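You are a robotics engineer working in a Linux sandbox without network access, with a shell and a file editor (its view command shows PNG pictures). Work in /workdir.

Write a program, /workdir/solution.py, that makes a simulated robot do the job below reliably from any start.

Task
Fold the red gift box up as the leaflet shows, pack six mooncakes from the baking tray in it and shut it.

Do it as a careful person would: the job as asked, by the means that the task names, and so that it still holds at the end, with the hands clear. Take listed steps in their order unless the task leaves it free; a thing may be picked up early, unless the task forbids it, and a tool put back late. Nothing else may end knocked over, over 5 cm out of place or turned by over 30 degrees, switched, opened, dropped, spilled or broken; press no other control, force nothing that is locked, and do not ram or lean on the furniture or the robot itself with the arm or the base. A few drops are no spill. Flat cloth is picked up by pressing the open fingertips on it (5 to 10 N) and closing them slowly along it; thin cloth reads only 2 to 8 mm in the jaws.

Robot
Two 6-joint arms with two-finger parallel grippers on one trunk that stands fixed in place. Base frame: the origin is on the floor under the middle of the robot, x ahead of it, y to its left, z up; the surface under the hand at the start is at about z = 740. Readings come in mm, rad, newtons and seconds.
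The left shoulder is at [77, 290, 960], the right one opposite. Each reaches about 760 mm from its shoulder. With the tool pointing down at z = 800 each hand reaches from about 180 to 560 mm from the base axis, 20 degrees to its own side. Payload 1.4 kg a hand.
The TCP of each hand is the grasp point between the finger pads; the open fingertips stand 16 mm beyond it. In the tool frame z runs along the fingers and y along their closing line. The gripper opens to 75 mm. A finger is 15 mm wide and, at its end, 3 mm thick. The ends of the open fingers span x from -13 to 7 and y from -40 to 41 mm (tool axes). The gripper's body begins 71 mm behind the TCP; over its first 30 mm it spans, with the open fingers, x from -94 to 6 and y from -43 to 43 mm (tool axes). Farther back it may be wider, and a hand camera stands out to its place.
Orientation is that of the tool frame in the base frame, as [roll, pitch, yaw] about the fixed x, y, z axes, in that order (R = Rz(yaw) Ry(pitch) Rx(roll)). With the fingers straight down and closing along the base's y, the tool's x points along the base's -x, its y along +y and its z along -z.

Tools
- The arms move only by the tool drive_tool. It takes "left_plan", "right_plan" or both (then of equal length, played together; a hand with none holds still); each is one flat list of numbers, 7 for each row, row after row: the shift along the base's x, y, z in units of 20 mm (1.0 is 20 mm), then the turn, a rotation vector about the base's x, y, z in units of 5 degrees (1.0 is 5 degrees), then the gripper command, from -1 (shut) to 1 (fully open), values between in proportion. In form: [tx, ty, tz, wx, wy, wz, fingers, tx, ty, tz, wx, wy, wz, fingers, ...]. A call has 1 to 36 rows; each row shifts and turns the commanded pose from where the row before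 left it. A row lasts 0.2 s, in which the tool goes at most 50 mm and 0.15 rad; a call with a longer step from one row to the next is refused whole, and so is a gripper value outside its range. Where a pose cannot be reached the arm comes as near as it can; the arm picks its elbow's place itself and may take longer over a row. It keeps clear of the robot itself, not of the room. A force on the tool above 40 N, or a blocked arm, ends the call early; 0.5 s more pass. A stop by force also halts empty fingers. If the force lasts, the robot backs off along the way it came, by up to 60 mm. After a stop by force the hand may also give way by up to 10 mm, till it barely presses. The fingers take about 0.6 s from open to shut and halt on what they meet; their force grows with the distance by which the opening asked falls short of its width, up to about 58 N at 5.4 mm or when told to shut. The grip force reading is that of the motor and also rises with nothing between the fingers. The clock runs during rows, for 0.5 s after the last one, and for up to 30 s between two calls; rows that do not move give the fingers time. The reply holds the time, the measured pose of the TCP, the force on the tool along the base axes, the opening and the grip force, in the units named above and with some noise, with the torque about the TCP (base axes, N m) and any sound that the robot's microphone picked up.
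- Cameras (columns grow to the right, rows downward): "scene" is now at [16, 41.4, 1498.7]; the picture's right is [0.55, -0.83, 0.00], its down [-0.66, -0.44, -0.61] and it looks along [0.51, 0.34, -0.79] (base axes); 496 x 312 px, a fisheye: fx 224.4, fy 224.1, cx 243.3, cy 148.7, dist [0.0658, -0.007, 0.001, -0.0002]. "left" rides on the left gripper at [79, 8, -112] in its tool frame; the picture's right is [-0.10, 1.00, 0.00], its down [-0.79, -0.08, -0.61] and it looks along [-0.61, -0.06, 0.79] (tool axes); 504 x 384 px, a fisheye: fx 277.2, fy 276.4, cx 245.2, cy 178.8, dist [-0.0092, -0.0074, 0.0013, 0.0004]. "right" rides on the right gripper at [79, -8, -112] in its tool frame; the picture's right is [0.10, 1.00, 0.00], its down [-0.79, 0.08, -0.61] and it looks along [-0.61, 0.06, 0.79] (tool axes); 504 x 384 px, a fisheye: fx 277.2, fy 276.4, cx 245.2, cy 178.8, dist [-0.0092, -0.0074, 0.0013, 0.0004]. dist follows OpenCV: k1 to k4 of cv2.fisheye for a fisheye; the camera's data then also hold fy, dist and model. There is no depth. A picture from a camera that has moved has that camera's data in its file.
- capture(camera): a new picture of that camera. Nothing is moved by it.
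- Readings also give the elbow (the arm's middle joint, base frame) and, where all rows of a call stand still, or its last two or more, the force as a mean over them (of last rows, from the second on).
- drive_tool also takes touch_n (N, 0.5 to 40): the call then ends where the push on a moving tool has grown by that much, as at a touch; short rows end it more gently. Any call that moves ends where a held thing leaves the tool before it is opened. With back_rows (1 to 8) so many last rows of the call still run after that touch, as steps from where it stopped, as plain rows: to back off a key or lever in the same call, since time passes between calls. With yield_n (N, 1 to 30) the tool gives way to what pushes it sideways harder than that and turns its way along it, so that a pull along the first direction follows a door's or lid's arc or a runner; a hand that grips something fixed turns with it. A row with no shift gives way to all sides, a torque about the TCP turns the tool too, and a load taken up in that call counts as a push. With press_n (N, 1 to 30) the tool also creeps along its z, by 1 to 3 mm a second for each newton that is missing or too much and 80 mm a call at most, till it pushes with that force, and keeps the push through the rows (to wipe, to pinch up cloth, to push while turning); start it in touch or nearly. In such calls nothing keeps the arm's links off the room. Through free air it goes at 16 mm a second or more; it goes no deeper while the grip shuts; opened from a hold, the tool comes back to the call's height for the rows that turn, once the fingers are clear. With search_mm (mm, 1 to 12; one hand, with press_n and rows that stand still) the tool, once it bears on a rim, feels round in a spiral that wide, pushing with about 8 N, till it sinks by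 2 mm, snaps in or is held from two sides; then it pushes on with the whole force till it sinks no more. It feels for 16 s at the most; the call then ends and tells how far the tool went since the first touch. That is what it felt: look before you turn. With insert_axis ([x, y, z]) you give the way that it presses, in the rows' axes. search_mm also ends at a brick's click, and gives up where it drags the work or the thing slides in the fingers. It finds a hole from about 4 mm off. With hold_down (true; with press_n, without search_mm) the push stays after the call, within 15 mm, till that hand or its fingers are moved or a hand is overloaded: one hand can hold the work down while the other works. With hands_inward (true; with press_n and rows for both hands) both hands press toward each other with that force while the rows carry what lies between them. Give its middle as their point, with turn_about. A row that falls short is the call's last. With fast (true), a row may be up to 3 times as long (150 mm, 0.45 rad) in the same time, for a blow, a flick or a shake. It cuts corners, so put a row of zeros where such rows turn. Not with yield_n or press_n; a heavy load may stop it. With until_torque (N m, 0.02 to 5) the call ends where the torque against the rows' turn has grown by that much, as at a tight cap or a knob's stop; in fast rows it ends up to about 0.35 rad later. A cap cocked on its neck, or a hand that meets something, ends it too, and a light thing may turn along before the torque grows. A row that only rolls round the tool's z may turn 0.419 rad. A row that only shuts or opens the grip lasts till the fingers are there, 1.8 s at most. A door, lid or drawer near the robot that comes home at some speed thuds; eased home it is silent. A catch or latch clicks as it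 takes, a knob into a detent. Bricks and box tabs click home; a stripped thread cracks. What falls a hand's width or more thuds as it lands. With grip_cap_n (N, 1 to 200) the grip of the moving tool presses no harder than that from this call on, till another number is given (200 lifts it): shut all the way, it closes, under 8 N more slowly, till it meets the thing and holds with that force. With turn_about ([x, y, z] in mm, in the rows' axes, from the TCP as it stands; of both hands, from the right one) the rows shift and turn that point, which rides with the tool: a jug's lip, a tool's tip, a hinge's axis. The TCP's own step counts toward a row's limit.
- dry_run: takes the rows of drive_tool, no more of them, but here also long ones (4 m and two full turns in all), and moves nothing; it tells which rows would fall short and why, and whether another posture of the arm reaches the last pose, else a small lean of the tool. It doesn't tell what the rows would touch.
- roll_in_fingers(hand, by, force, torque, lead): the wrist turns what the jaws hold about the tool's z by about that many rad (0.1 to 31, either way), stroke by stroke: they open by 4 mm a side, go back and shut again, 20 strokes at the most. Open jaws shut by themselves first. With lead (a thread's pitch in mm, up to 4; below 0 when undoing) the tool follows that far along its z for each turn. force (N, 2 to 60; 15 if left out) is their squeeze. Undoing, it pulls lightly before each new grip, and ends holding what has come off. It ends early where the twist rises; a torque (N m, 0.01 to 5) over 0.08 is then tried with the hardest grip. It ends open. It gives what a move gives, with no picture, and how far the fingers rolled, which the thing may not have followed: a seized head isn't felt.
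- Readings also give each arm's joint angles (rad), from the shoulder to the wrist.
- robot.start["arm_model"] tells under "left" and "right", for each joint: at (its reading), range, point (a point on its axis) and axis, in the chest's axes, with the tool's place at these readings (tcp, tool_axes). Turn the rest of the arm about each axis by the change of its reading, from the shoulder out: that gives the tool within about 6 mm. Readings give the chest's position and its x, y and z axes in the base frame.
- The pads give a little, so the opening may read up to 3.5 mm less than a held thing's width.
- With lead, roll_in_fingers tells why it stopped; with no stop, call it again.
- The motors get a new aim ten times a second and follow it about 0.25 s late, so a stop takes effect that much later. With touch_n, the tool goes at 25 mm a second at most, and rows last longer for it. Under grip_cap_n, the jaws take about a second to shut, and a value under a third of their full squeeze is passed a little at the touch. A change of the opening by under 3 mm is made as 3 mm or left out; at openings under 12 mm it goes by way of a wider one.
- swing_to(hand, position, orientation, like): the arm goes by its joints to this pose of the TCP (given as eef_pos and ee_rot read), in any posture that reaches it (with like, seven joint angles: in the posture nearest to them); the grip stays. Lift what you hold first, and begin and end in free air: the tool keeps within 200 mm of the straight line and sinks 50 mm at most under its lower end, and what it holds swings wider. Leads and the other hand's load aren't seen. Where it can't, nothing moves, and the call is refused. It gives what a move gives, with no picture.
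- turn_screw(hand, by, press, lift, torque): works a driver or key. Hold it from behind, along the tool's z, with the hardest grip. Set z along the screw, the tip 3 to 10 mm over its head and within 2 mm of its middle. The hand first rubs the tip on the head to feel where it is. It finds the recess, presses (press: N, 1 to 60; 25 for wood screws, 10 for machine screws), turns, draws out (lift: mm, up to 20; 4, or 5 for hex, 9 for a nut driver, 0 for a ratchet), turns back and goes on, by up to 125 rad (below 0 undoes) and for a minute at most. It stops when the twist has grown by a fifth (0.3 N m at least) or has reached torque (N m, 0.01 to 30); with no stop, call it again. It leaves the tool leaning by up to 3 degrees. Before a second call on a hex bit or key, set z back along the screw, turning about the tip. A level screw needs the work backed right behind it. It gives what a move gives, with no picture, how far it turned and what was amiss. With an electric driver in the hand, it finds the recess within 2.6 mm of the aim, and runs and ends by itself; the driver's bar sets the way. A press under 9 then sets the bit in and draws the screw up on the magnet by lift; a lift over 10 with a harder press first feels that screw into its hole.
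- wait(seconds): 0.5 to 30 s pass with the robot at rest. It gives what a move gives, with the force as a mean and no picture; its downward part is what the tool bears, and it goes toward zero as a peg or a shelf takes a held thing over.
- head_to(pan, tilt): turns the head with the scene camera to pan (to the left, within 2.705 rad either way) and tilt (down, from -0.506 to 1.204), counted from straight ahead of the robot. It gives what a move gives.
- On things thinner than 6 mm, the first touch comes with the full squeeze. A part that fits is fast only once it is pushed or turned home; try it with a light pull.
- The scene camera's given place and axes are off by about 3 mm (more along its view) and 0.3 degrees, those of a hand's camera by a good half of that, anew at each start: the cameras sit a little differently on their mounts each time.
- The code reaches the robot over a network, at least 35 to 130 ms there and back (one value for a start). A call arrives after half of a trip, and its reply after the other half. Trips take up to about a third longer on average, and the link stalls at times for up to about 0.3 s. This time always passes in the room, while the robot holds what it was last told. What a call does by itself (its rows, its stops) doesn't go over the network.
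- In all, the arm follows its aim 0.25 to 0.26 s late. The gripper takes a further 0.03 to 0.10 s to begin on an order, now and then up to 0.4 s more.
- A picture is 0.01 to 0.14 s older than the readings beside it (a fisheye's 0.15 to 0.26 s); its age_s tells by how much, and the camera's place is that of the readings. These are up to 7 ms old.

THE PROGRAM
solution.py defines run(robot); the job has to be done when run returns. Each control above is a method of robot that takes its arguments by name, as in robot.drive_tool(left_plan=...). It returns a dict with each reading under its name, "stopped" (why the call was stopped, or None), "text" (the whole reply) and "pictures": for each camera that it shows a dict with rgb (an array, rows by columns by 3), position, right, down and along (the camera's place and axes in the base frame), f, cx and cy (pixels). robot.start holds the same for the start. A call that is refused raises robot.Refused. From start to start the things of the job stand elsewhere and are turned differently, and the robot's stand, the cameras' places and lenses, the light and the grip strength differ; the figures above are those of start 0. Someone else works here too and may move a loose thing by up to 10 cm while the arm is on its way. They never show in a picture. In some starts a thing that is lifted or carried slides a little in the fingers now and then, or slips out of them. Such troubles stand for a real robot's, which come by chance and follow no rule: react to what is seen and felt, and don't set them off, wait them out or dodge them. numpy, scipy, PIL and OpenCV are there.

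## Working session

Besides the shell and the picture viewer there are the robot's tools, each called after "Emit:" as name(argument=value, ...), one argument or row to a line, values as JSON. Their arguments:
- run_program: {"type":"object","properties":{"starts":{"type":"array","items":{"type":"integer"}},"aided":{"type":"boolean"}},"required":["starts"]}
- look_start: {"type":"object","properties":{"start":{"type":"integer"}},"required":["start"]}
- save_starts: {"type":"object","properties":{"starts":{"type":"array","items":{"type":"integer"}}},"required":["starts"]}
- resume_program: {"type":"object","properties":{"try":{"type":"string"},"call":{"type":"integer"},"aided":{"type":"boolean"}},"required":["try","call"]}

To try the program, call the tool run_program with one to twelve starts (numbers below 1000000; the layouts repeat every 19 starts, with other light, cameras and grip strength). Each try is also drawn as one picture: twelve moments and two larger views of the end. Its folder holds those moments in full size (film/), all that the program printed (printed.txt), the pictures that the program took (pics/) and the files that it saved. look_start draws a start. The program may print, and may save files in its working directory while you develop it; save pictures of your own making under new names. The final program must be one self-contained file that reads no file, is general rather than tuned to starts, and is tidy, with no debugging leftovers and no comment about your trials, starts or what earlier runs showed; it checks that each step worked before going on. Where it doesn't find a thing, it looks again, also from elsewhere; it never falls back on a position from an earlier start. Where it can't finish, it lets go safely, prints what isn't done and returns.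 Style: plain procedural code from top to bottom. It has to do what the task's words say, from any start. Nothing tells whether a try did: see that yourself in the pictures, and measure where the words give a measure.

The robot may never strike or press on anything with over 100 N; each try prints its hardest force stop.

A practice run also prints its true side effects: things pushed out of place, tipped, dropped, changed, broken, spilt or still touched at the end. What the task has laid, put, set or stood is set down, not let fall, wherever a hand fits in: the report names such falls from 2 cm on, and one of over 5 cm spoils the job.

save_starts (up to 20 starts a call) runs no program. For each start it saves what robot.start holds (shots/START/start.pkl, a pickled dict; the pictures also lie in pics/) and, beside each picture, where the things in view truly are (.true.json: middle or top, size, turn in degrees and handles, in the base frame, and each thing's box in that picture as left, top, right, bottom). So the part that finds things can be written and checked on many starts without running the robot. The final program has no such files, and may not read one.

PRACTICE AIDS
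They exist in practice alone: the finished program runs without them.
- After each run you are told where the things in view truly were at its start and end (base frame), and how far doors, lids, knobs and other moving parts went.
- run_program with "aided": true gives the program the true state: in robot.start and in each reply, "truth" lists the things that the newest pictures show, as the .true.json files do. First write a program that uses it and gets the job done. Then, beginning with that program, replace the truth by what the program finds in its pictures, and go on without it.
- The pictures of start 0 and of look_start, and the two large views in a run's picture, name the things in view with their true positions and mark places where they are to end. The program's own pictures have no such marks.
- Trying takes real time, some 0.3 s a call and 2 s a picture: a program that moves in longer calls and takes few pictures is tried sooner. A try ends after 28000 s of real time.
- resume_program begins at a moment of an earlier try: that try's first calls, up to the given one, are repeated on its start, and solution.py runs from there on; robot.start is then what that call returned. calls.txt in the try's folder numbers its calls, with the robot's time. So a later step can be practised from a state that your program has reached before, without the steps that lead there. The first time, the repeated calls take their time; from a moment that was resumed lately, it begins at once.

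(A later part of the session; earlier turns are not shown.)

```bash
cd /workdir; d=$(ls runs | tail -1); grep -E 'RESULT|Error|no pose' runs/$d/log.txt | tr -d "'"
```

```text
RESULT right 45.9/8.3 46.2/5.9 46.6/5.4 45.9/7.9 47.0/4.7 46.2/6.1 47.0/4.3 46.2/5.8 46.6/5.6 45.9/7.5 46.6/4.4
RESULT right 45.5/6.7 45.9/6.0 46.6/3.7 45.9/6.5 46.6/3.7 45.9/6.1 46.6/3.8 46.2/3.9 46.2/4.8 46.2/5.5 45.9/5.4
RESULT right 47.4/2.8 46.2/5.7 46.2/5.2 46.2/5.4 47.0/3.4 46.6/4.1 46.2/6.1 46.2/5.0 46.2/5.2 46.6/5.4 47.0/3.2
RESULT left 47.4/3.0 46.6/4.8 45.5/6.9 46.2/4.1 46.6/3.1 46.6/3.4 45.9/6.2 45.9/5.2 46.6/3.0 45.9/5.3 46.6/2.8
RESULT left 47.4/2.9 45.9/8.2 46.2/6.3 46.6/5.7 46.2/7.3 46.2/6.2 46.6/5.5 45.9/7.5 46.2/6.5 46.6/5.4 45.9/7.8
```

```bash
cd /workdir/src; wc -l *.py; cat build.sh; ls /workdir/runs | tail -8
```

```text
    78 dev.py
   246 p1_base.py
   144 p2_belief.py
   149 p3_move.py
   477 p4_vision.py
   285 p5_plan.py
   482 p6_strokes.py
   401 p7_steps.py
   249 p8_top.py
  2511 total
#!/bin/bash
cd /workdir/src; cat p1_base.py p2_belief.py p3_move.py p4_vision.py $( ls p[5-8]_*.py 2>/dev/null ) dev.py "$@" > ../solution.py; python3 -m py_compile ../solution.py
082_start3
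082_start7
082_start9
083_start9
084_start7
085_start9
086_start9
087_start9
```

```bash
cd /workdir/src; cat p1_base.py p2_belief.py
```

```text
"""Fold the red gift box, pack six mooncakes from the tray in it and shut it.

Lengths are in mm.  The box frame has its origin on the table under the middle of the box's
floor, u (x) toward the lid, v (y) to the left and z up.  Poses are 4 x 4 matrices.
"""
import re
from collections import Counter
from contextlib import suppress
from functools import partial
from itertools import repeat
from types import SimpleNamespace

import cv2
import numpy as np
from scipy.ndimage import gaussian_filter, map_coordinates
from scipy.spatial.distance import cdist
from scipy.spatial.transform import Rotation

HANDS = ("left", "right")
TABLE = 740.0
X, Y, Z = np.eye(3)
CUBE = np.array([(x, y, z) for x in (-1, 1) for y in (-1, 1) for z in (-1, 1)])


class Failed(Exception):
    """A step did not work out and cannot be repaired."""


class Interrupted(Exception):
    """A stroke cannot go on as planned, but may be tried anew."""


# ---------------------------------------------------------------- geometry

def unit(v):
    v = np.asarray(v, float)
    return v / (np.linalg.norm(v, axis=-1, keepdims=True) + 1e-12)


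def turn(axis, degrees):
    """Rotation matrix about a unit axis."""
    x, y, z = axis
    k = np.array([[0, -z, y], [z, 0, -x], [-y, x, 0]])
    a = np.radians(degrees)
    return np.eye(3) + np.sin(a) * k + (1 - np.cos(a)) * k @ k


def from_rotvec(w):
    """Rotation matrix of a rotation vector given in degrees."""
    return turn(unit(w), np.linalg.norm(w))


def to_rotvec(rot):
    """Rotation vector of a matrix, in degrees."""
    s = np.array([rot[2, 1] - rot[1, 2], rot[0, 2] - rot[2, 0], rot[1, 0] - rot[0, 1]]) / 2
    c = (np.trace(rot) - 1) / 2
    if c < -0.9:
        return Rotation.from_matrix(rot).as_rotvec(degrees=True)
    return unit(s) * np.degrees(np.arctan2(np.linalg.norm(s), c))


def pose(rot=np.eye(3), place=(0, 0, 0)):
    t = np.eye(4)
    t[:3, :3], t[:3, 3] = rot, place
    return t


def inverse(t):
    return pose(t[:3, :3].T, -t[:3, :3].T @ t[:3, 3])


def carry(t, points):
    return np.asarray(points, float) @ t[:3, :3].T + t[:3, 3]


def about(point, axis, degrees):
    """The motion that turns about the line through a point."""
    rot = turn(axis, degrees)
    return pose(rot, point - rot @ point)


def shifted(t, by):
    return pose(t[:3, :3], t[:3, 3] + by)


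def nudged(t, step):
    """Shift a pose by step[:3] and turn it about its own origin by step[3:]."""
    return pose(from_rotvec(step[3:]) @ t[:3, :3], t[:3, 3] + step[:3])


def difference(a, b):
    """The step that nudges pose b into pose a."""
    return np.r_[a[:3, 3] - b[:3, 3], to_rotvec(a[:3, :3] @ b[:3, :3].T)]


# ---------------------------------------------------------------- the arms

JOINTS = [0, 1, 3, 4, 5, 6]
TIP = 16.0
DOWN = np.diag([-1.0, 1.0, -1.0])
SHOULDER, UPPER_ARM, FOREARM, CRANK, WRIST, HAND, HAND_SIDE = 20.0, 264.0, 245.0, 60.0, 74.0, 166.3, 44.0


def arm_from(hand, model, chest):
    """An arm with all its joints at zero: a point and the axis of each joint, and the tool's pose."""
    s = 1 if hand == "left" else -1
    base = np.array([*model["point"][0][:2], model["point"][1][2]]) + chest
    links = [0 * X, SHOULDER * X, UPPER_ARM * Z, FOREARM * Z - CRANK * X, WRIST * Z, 0 * X]
    points = base + np.cumsum(links, 0)
    return SimpleNamespace(side=s, base=base, range=np.degrees(model["range"])[JOINTS], points=points,
                           axes=np.array([-s * Z, Y, Y, Y, -s * X, Y]),
                           tool=pose(turn(X, 90 * s), points[5] + (HAND_SIDE, -s * HAND, 0)))


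def chain(arm, q):
    """Tool pose, and a point and the axis of each joint, at joint angles q (degrees)."""
    rot, shift = np.eye(3), np.zeros(3)
    points, axes = np.empty((6, 3)), np.empty((6, 3))
    for i in range(6):
        points[i], axes[i] = rot @ arm.points[i] + shift, rot @ arm.axes[i]
        rot = rot @ turn(arm.axes[i], q[i])
        shift = points[i] - rot @ arm.points[i]
    return pose(rot, shift) @ arm.tool, points, axes


def joints_for(arm, tool):
    """Joint angles for a tool pose or an array of them.  They may lie outside the joints' ranges."""
    x, z = tool[..., :3, 0], tool[..., :3, 2]
    wrist = tool[..., :3, 3] - HAND * z - HAND_SIDE * x - arm.base
    out = unit(wrist * (1, 1, 0))
    pitch = np.arctan2((z * out).sum(-1), z[..., 2]) % (2 * np.pi)
    swing = np.arccos(np.clip(-arm.side * (z * np.cross(Z, out)).sum(-1), -1, 1))
    up = np.cos(pitch)[..., None] * out - np.sin(pitch)[..., None] * Z
    roll = np.arctan2(-arm.side * (np.cross(up, x) * z).sum(-1), (up * x).sum(-1))
    ahead, high = (wrist * out).sum(-1) - SHOULDER - WRIST * np.sin(pitch), wrist[..., 2] - WRIST * np.cos(pitch)
    fore = np.hypot(FOREARM, CRANK)
    c = (ahead ** 2 + high ** 2 - UPPER_ARM ** 2 - fore ** 2) / (2 * UPPER_ARM * fore)
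    bend = np.arccos(np.clip(c, -1, 1)) - np.maximum(c - 1, 0)
    shoulder = np.arctan2(ahead, high) - np.arctan2(fore * np.sin(bend), UPPER_ARM + fore * np.cos(bend))
    elbow = bend + np.arctan2(CRANK, FOREARM)
    pan = -arm.side * np.arctan2(out[..., 1], out[..., 0])
    return np.degrees(np.stack([pan, shoulder, elbow, pitch - shoulder - elbow, swing, roll], -1))


def slack(arm, q):
    """By how many degrees the joints stay off their stops, and the elbow off a stretched arm."""
    low = np.maximum(arm.range[:, 0], (-180, -180, 25, -180, 10, -180))
    high = np.minimum(arm.range[:, 1], (180, 180, 180, 180, 170, 180))
    return np.minimum(q - low, high - q).min(-1)


def weight_on_joints(tool, points, axes):
    """Rough torque of the arm's own weight about each joint, N m."""
    centres = [(points[1] + points[2]) / 2, (points[2] + points[3]) / 2, points[4], (points[5] + tool[:3, 3]) / 2]
    torque = np.zeros(6)
    for centre, mass, last in zip(centres, (1.4, 1.0, 0.8, 0.8), (2, 3, 4, 6)):
        arm = centre - points[:last]
        torque[:last] -= 9.81e-3 * mass * (axes[:last, 0] * arm[:, 1] - axes[:last, 1] * arm[:, 0])
    return torque


# What an arm's readings hide: joint offsets, sag, play, an offset of the tool, an offset of the
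# whole arm, the seat of the camera, and a remainder that changes from pose to pose.
OFFSET, SAG, PLAY, TOOL, STAND, SEAT, REST = (slice(6 * i, 6 * i + 6) for i in range(7))
ARM_SPREAD = np.r_[1.2, 1, 1.5, 2, 1.2, 2,  0, 0.06, 0.12, 0.5, 0.5, 0.5,  [0.08] * 6,  3, 3, 4, 0.3, 0.3, 0.8,
                   3, 3, 3, 0.3, 0.5, 0.3,  1.5, 1.5, 1.5, 0.2, 0.2, 0.2,  0.7, 0.7, 0.5, 0.12, 0.12, 0.12]
ARM_USUAL = np.zeros(42)
ARM_USUAL[SAG] = 0, 0.06, 0.05, 0.5, 0.6, 0.6


def true_tool(arm, q, read, sense, hidden):
    """Where the tool really is when it reads so, its joints having last turned in this sense."""
    tool, points, axes = chain(arm, q)
    bent = chain(arm, q + hidden[OFFSET] + hidden[SAG] * weight_on_joints(tool, points, axes) + hidden[PLAY] * sense)[0]
    real = nudged(read, difference(bent, tool)) @ nudged(np.eye(4), hidden[TOOL])
    middle = np.array([350, 130, TABLE])
    real = shifted(nudged(np.eye(4), hidden[STAND]) @ shifted(real, -middle), middle)
    return nudged(real, hidden[REST])


def gripper_parts(gap):
    """Convex pieces of the gripper in the tool frame: two fingers in two pieces each, body, wrist, camera."""
    def slab(x0, x1, y0, y1, z):
        return [(x, y, z) for x in (x0, x1) for y in (y0, y1)]
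    parts = []
    for s in (1, -1):
        y = s * gap / 2
        knuckle = slab(-28, 6, y, y + s * 7, -13)
        parts.append(slab(-6, 6, y, y + s * 2, TIP) + knuckle)
        parts.append(knuckle + slab(-62, 6, y, y + s * 22, -50) + slab(-94, 6, y, y + s * 23, -70))
    parts.append(slab(-94, 6, -43, 43, -62) + slab(-94, 6, -43, 43, -95))
    parts.append(slab(-78, -10, -34, 34, -95) + slab(-78, -10, -34, 34, -200))
    parts.append(slab(64, 98, -22, 22, -100) + slab(64, 98, -22, 22, -135) + slab(-15, -10, -6, 6, -130))
    return [np.array(p, float) for p in parts]


# ---------------------------------------------------------------- the box

CARD = 3.0


def both_ways(half):
    return half + [(u, -v) for u, v in half[::-1]]


def blank_panels():
    """Each panel of the flat blank: its parent, a point and the axis of its crease, its outline."""
    panels = {
        "floor": (None, (0, 0), Y, both_ways([(-76.5, 101.5), (76.5, 101.5)])),
        "front": ("floor", (-76.5, 0), Y, both_ways([(-125.5, 103), (-76.5, 103)])),
        "top": ("front", (-125.5, 0), Y, both_ways([(-132.4, 99), (-125.5, 99)])),
        "inner": ("top", (-132.4, 0), Y, both_ways([(-179, 38.5), (-182, 39.5), (-182, 71), (-179, 73), (-179, 96.3), (-132.4, 99)])),
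        "back": ("floor", (76.5, 0), -Y, both_ways([(76.5, 102), (125.7, 102)])),
        "lid": ("back", (125.7, 0), -Y, both_ways([(125.7, 97), (270, 97)])),
        "flap": ("lid", (270, 0), -Y, both_ways([(270, 91.8), (311, 81)])),
    }
    for name, s in (("left", 1), ("right", -1)):
        sided = {
            "side": ("floor", (0, 101.5), s * X, [(-73.3, 101.5), (-73.3, 151.2), (73.3, 151.2), (73.3, 101.5)]),
            "front ear": (name + " side", (-73.3, 127), Y, [(-73.3, 105), (-132.3, 105), (-132.3, 139.5), (-110, 149.2), (-73.3, 149.2)]),
            "back ear": (name + " side", (73.3, 127), -Y, [(73.3, 105), (73.3, 149.2), (108, 149.2), (130.4, 139.5), (130.4, 105)]),
            "wing": ("lid", (198, 97), s * X, [(132.5, 97), (133.5, 102), (139.4, 110.7), (147.5, 120.2), (162, 130.4),
                                               (178.7, 138.6), (247.4, 138.6), (263.5, 97)]),
        }
        for part, (parent, (u, v), axis, outline) in sided.items():
            panels[f"{name} {part}"] = (parent, (u, s * v), axis, [(a, s * b) for a, b in outline][::s])
    return {name: SimpleNamespace(parent=parent, pivot=np.array([*pivot, CARD / 2]), axis=axis, outline=np.array(outline, float))
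            for name, (parent, pivot, axis, outline) in panels.items()}


PANELS = blank_panels()
CREASES = list(PANELS)[1:]


def with_children(crease):
    return [crease] + [name for child, p in PANELS.items() if p.parent == crease for name in with_children(child)]


def panel_poses(angles):
    """For each panel, the motion from the flat blank to its place, with creases bent by these angles."""
    poses = {"floor": np.eye(4)}
    for name in CREASES:
        p = PANELS[name]
        poses[name] = poses[p.parent] @ about(p.pivot, p.axis, angles.get(name, 0.0))
    return poses


# ---------------------------------------------------------------- what the program knows

# One Gaussian belief holds the box's pose, its creases, the seat of the head's camera and what
# each arm's readings hide.  Every picture refines it.
BOX, BENDS, HEAD = slice(0, 6), slice(6, 20), slice(20, 26)
ARMS = {"left": slice(26, 68), "right": slice(68, 110)}
SHAPE = ["x", "y", "z", "roll", "pitch", "yaw", *CREASES]
S = SimpleNamespace()
FLEX = 0.09


def begin(robot):
    S.robot, S.now = robot, robot.start
    S.arm = {h: arm_from(h, robot.start["arm_model"][h], np.array(robot.start["chest position"])) for h in HANDS}
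    S.aim = {h: read_pose(h) for h in HANDS}
    S.gap = {h: S.now[h + "_finger_gap"] for h in HANDS}
    S.sense = {h: np.zeros(6) for h in HANDS}
    S.goal = {h: None for h in HANDS}
    S.blocks, S.things, S.cakes, S.packed, S.clicks, S.setbacks = {}, {}, {}, [], 0, 0
    S.unseen, S.finished, S.tries, S.guesses, S.gaze = {}, set(), Counter(), [], None
    S.holding, S.worked = set(), set()
    S.mean = np.r_[350, 150, TABLE, np.zeros(23), ARM_USUAL, ARM_USUAL]
    S.cov = np.diag(np.r_[100, 100, 0.05, 0.01, 0.01, 45, [0.3] * 14, 2.5, 2.5, 4, 0.3, 0.3, 0.3, ARM_SPREAD, ARM_SPREAD] ** 2)


def read_pose(hand):
    return pose(Rotation.from_euler("xyz", S.now[hand + "_ee_rot"]).as_matrix(), S.now[hand + "_eef_pos"])


def read_joints(hand):
    return joints_for(S.arm[hand], read_pose(hand))


def tool_pose(hand):
    """The true pose of the tool.  Under load the links flex by a share of what the joints give."""
    arm, q = S.arm[hand], read_joints(hand)
    strain = joints_for(arm, S.aim[hand]) - q
    strain -= np.clip(strain, -1, 1)
    flexed = nudged(read_pose(hand), difference(chain(arm, q - FLEX * strain)[0], chain(arm, q)[0]))
    return true_tool(arm, q, flexed, S.sense[hand], S.mean[ARMS[hand]])


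def box_pose(values=None):
    x, y, z, roll, pitch, yaw = S.mean[BOX] if values is None else values
    return pose(turn(Z, yaw) @ from_rotvec([roll, pitch, 0]), (x, y, z))


def bends():
    return dict(zip(CREASES, S.mean[BENDS]))


def box_place():
    """The box's x, y and yaw."""
    return S.mean[[0, 1, 5]]


def expect(changes, spread):
    """Replace some entries of the belief by fresh guesses."""
    for name, value in changes.items():
        index = SHAPE.index(name)
        S.cov[index, :] = S.cov[:, index] = 0
        S.mean[index], S.cov[index, index] = value, (spread / 2 if name == "yaw" else spread) ** 2


def shape_with(changes):
    """The box's pose and creases as believed, but for these changes."""
    return np.array([changes.get(name, value) for name, value in zip(SHAPE, S.mean)])


DOUBLE_WALL = {"top": 90, "inner": 89, "left front ear": 90, "right front ear": 90}


def locked(name):
    """Whether a crease is held fast inside the double wall."""
    return S.clicks >= 2 and name in DOUBLE_WALL


def doubt(name, by):
    """Grow less sure of one entry of the belief, up to a limit."""
    index = SHAPE.index(name)
    if locked(name):
        expect({name: DOUBLE_WALL[name]}, 1)
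    else:
        S.cov[index, index] += np.clip(64 - S.cov[index, index], 0, by ** 2)


def box_may_have_moved(by):
    for name, spread in (("x", by), ("y", by), ("yaw", by / 2.5)):
        doubt(name, spread)


def ask(control, **options):
    """Call one of the robot's controls, and listen for the clicks of the box's tabs."""
    try:
        reply = getattr(S.robot, control)(**options)
    except S.robot.Refused as refusal:
        raise Interrupted(f"the robot refuses: {refusal}")
    S.clicks += str(reply.get("heard")).count("click")
    S.calls += 1; S.last = reply if 'truth' in reply else S.last  #D
    if reply.get("heard"): log('HEARD', S.calls, reply["heard"])  #D
    return reply


def act(control, **options):
    """Make the robot move or wait, and note its readings.  The remainder of an arm's error fades as the arm moves."""
    before = {h: read_joints(h) for h in HANDS}
    S.now = ask(control, **options)
    for h in HANDS:
        moved = read_joints(h) - before[h]
        S.sense[h] = np.clip(S.sense[h] + moved / 0.3, -1, 1)
        keep = np.exp(-np.linalg.norm(moved) / 40)
        rest = np.arange(110)[ARMS[h]][REST]
        S.mean[rest] *= keep
        S.cov[rest, :] *= keep
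        S.cov[:, rest] *= keep
        S.cov[rest, rest] += (1 - keep ** 2) * ARM_SPREAD[REST] ** 2


def learn(error, spread):
    """Update the belief by one measurement: error() tells how far the belief is off it."""
    mean, now = S.mean, error()
    slope = np.zeros(len(mean))
    for i, step in enumerate(0.05 * np.eye(len(mean))):
        S.mean = mean + step
        slope[i] = (error() - now) / 0.05
    gain = S.cov @ slope / (slope @ S.cov @ slope + spread ** 2)
    S.mean, S.cov = mean - gain * now, S.cov - np.outer(gain, slope @ S.cov)


def fingertips(hand):
    """The true corners of both fingers' ends."""
    half = S.now[hand + "_finger_gap"] / 2
    return carry(tool_pose(hand), [(x, s * y, TIP) for x in (-6, 6) for s in (1, -1) for y in (half, half + 2)])


def tip_in_box(hand):
    """Where the middle between the fingers' ends is, in the box frame."""
    return carry(inverse(box_pose()) @ tool_pose(hand), TIP * Z)


def rests_on(hand, level):
    """Learn from a hand whose lowest fingertip bears on something this high above the table."""
    learn(lambda: fingertips(hand)[:, 2].min() - TABLE - level, 0.8)
```

```bash
cd /workdir/src; cat p3_move.py
```

```text
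# ---------------------------------------------------------------- moving

LAG = np.array([0.22, 0.72, 0.55, 0.6, 0.58, 0.45])      # degrees that friction holds each joint back
GIVE = np.array([0.72, 0.72, 0.72, 5.7, 5.7, 5.7])      # degrees that each joint yields per N m


def step_to(tool, gap=None, push=(0, 0, 0), speed=110, angles=None, then=None, cost=0, guessed=False, held=0):
    """A waypoint: true tool pose, opening, force to press with there (N), speed on the way (mm/s), the creases that
    have changed by then, a function of the hand to call on arrival, how ill the pose suits its purpose, and whether
    the force is only a guess at what it takes to get there."""
    return SimpleNamespace(tool=tool, gap=gap, push=np.array(push, float), speed=speed, angles=angles or {}, then=then,
                           cost=cost, guessed=guessed, width=max(gap or 0, held))


def joints_to_reach(hand, tool):
    """The joint readings at which the tool truly has this pose."""
    arm, hidden = S.arm[hand], S.mean[ARMS[hand]]
    q = joints_for(arm, tool)
    for _ in range(2):
        read = chain(arm, q)[0]
        q = joints_for(arm, nudged(tool, difference(read, true_tool(arm, q, read, S.sense[hand], hidden))))
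    return q


def aim_for(hand, q, sense, push):
    """The pose to command so that the soft arm comes to rest at q, pressing with this force."""
    arm = S.arm[hand]
    tool, points, axes = chain(arm, q)
    torque = np.cross(axes, carry(tool, TIP * Z) - points) @ push / 1000
    return within_range(arm, q + LAG * sense + (1 + FLEX) * GIVE * torque)


def within_range(arm, q):
    return chain(arm, np.clip(q, np.maximum(arm.range[:, 0] + 1.2, (-180, -180, 17, -180, -180, -180)), arm.range[:, 1] - 1.2))[0]


def rows_through(hand, waypoints, counts):
    """Commanded poses and openings, one for each row, along the waypoints."""
    last = S.goal[hand] or step_to(tool_pose(hand))
    q, sense, gap, rows = read_joints(hand), S.sense[hand].copy(), S.gap[hand], []
    for point, count in zip(waypoints, counts):
        step, gap_end = difference(point.tool, last.tool), gap if point.gap is None else point.gap
        for t in np.arange(1, count + 1) / count:
            before, q = q, joints_to_reach(hand, nudged(last.tool, t * step))
            sense = np.clip(sense + (q - before) / 0.15, -1, 1)
            rows.append((aim_for(hand, q, sense, last.push + t * (point.push - last.push)), gap + t * (gap_end - gap)))
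        last, gap = point, gap_end
    return rows


def play(rows, **options):
    """Play rows of commanded poses and openings, given for one hand or both.  Returns how many were played in full."""
    steps = {}
    for hand, sequence in rows.items():
        poses = [S.aim[hand]] + [aim for aim, _ in sequence]
        steps[hand] = [difference(b, a) for a, b in zip(poses, poses[1:])]
    plans, sources = {hand: [] for hand in rows}, []
    for i in range(len(steps[hand])):
        pieces = int(max(max(np.linalg.norm(s[i][:3]) / 48, np.linalg.norm(s[i][3:]) / 8.3) for s in steps.values())) + 1
        sources += [i] * pieces
        for hand in rows:
            opening = np.clip(rows[hand][i][1] / 37.5 - 1, -1, 1)
            plans[hand] += [[*(steps[hand][i][:3] / 20 / pieces), *(steps[hand][i][3:] / 5 / pieces), opening]] * pieces
    for first in range(0, len(sources), 36):
        act("drive_tool", **{h + "_plan": np.ravel(p[first:first + 36]).tolist() for h, p in plans.items()}, **options)
        if S.now["stopped"] or "out of reach" in S.now["text"]:
            for hand in HANDS if S.now["stopped"] else rows:
                S.aim[hand] = read_pose(hand)
                S.gap[hand] = S.gap[hand] if S.now[hand + "_grip_force"] > 2 else S.now[hand + "_finger_gap"]
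            trace("drive", S.now, rows)  #D
            row = re.search(r"row (\d+)", S.now["stopped"] or "")
            return sources[min(first + (int(row[1]) - 1 if row else 0), len(sources) - 1)]
    for hand, sequence in rows.items():
        S.aim[hand], S.gap[hand] = sequence[-1]
    trace("drive", S.now, rows)  #D
    return len(steps[hand])


def send(rows, **options):
    """Play rows, and tell whether they ran to their end.  Card that slips off fingers which were not meant to hold it
    ends a call, too; then both hands take up their work again."""
    idle = {hand: (S.aim[hand], S.gap[hand]) for hand in HANDS}
    for _ in range(4):
        count, played = len(next(iter(rows.values()))), play(rows, **options)
        stop = S.now["stopped"] or ""
        if played == count:
            return True
        if "left the tool" not in stop or any(f"({hand} hand)" in stop for hand in S.holding):
            break
        rows, options = {hand: rows.get(hand, [idle[hand]] * count)[played:] for hand in HANDS}, {}
    S.goal = {hand: None if stop or hand in rows else goal for hand, goal in S.goal.items()}
    return False


def move(paths, **options):
    """Take one hand or both through their waypoints, in step with each other."""
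    counts = []
    for i in range(len(next(iter(paths.values())))):
        need = 1
        for hand, path in paths.items():
            last = path[i - 1] if i else S.goal[hand] or step_to(tool_pose(hand))
            step = difference(path[i].tool, last.tool)
            gap = next((p.gap for p in path[:i][::-1] if p.gap is not None), S.gap[hand])
            squeeze = 0 if path[i].gap is None else abs(path[i].gap - gap)
            far = max(np.linalg.norm(step[:3]), 3.2 * np.linalg.norm(step[3:]), squeeze, 2 * np.linalg.norm(path[i].push - last.push))
            need = max(need, int(np.ceil(far / (0.2 * path[i].speed))))
        counts.append(need)
    rows = {hand: rows_through(hand, path, counts) for hand, path in paths.items()}
    for hand, path in paths.items():
        S.goal[hand] = path[-1]
    return send(rows, **options)


def allowed(hand, path):
    """Ask the robot whether it would play a path, with the other arm where it is."""
    aims = [S.aim[hand]] + [aim for aim, _ in rows_through(hand, path, [1] * len(path))][:36]
    rows = [[*(difference(b, a) / (20, 20, 20, 5, 5, 5)), -1] for a, b in zip(aims, aims[1:])]
    text = ask("dry_run", **{hand + "_plan": np.ravel(rows).tolist()})["text"]
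    if "fall short" in text: log('DRY', text[:200])  #D
    return "fall short" not in text


def go(hand, *waypoints, **options):
    return move({hand: list(waypoints)}, **options)


def tip_error(hand, point):
    return carry(tool_pose(hand), TIP * Z) - carry(point.tool, TIP * Z)


def got_there(hand):
    """Whether the hand has reached its waypoint, rather than landed on something."""
    return bool(np.linalg.norm(tip_error(hand, S.goal[hand])) < 11)


def settle(hand, tolerance=1.0, tries=4):
    """In free air: creep joint by joint until the tool is where it was sent."""
    arm, goal = S.arm[hand], S.goal[hand]
    for _ in range(tries):
        if np.linalg.norm(tip_error(hand, goal)) < tolerance:
            return
        q = read_joints(hand)
        aimed = joints_for(arm, S.aim[hand])
        error = joints_to_reach(hand, goal.tool) - q
        lead = aimed - q
        against = np.maximum(0.7 * LAG - lead * np.sign(error), 0)
        ahead = aimed + np.where(np.abs(error) > 0.06, error + against * np.sign(error), 0)
        send({hand: [(within_range(arm, ahead), S.gap[hand])] * 2})
```

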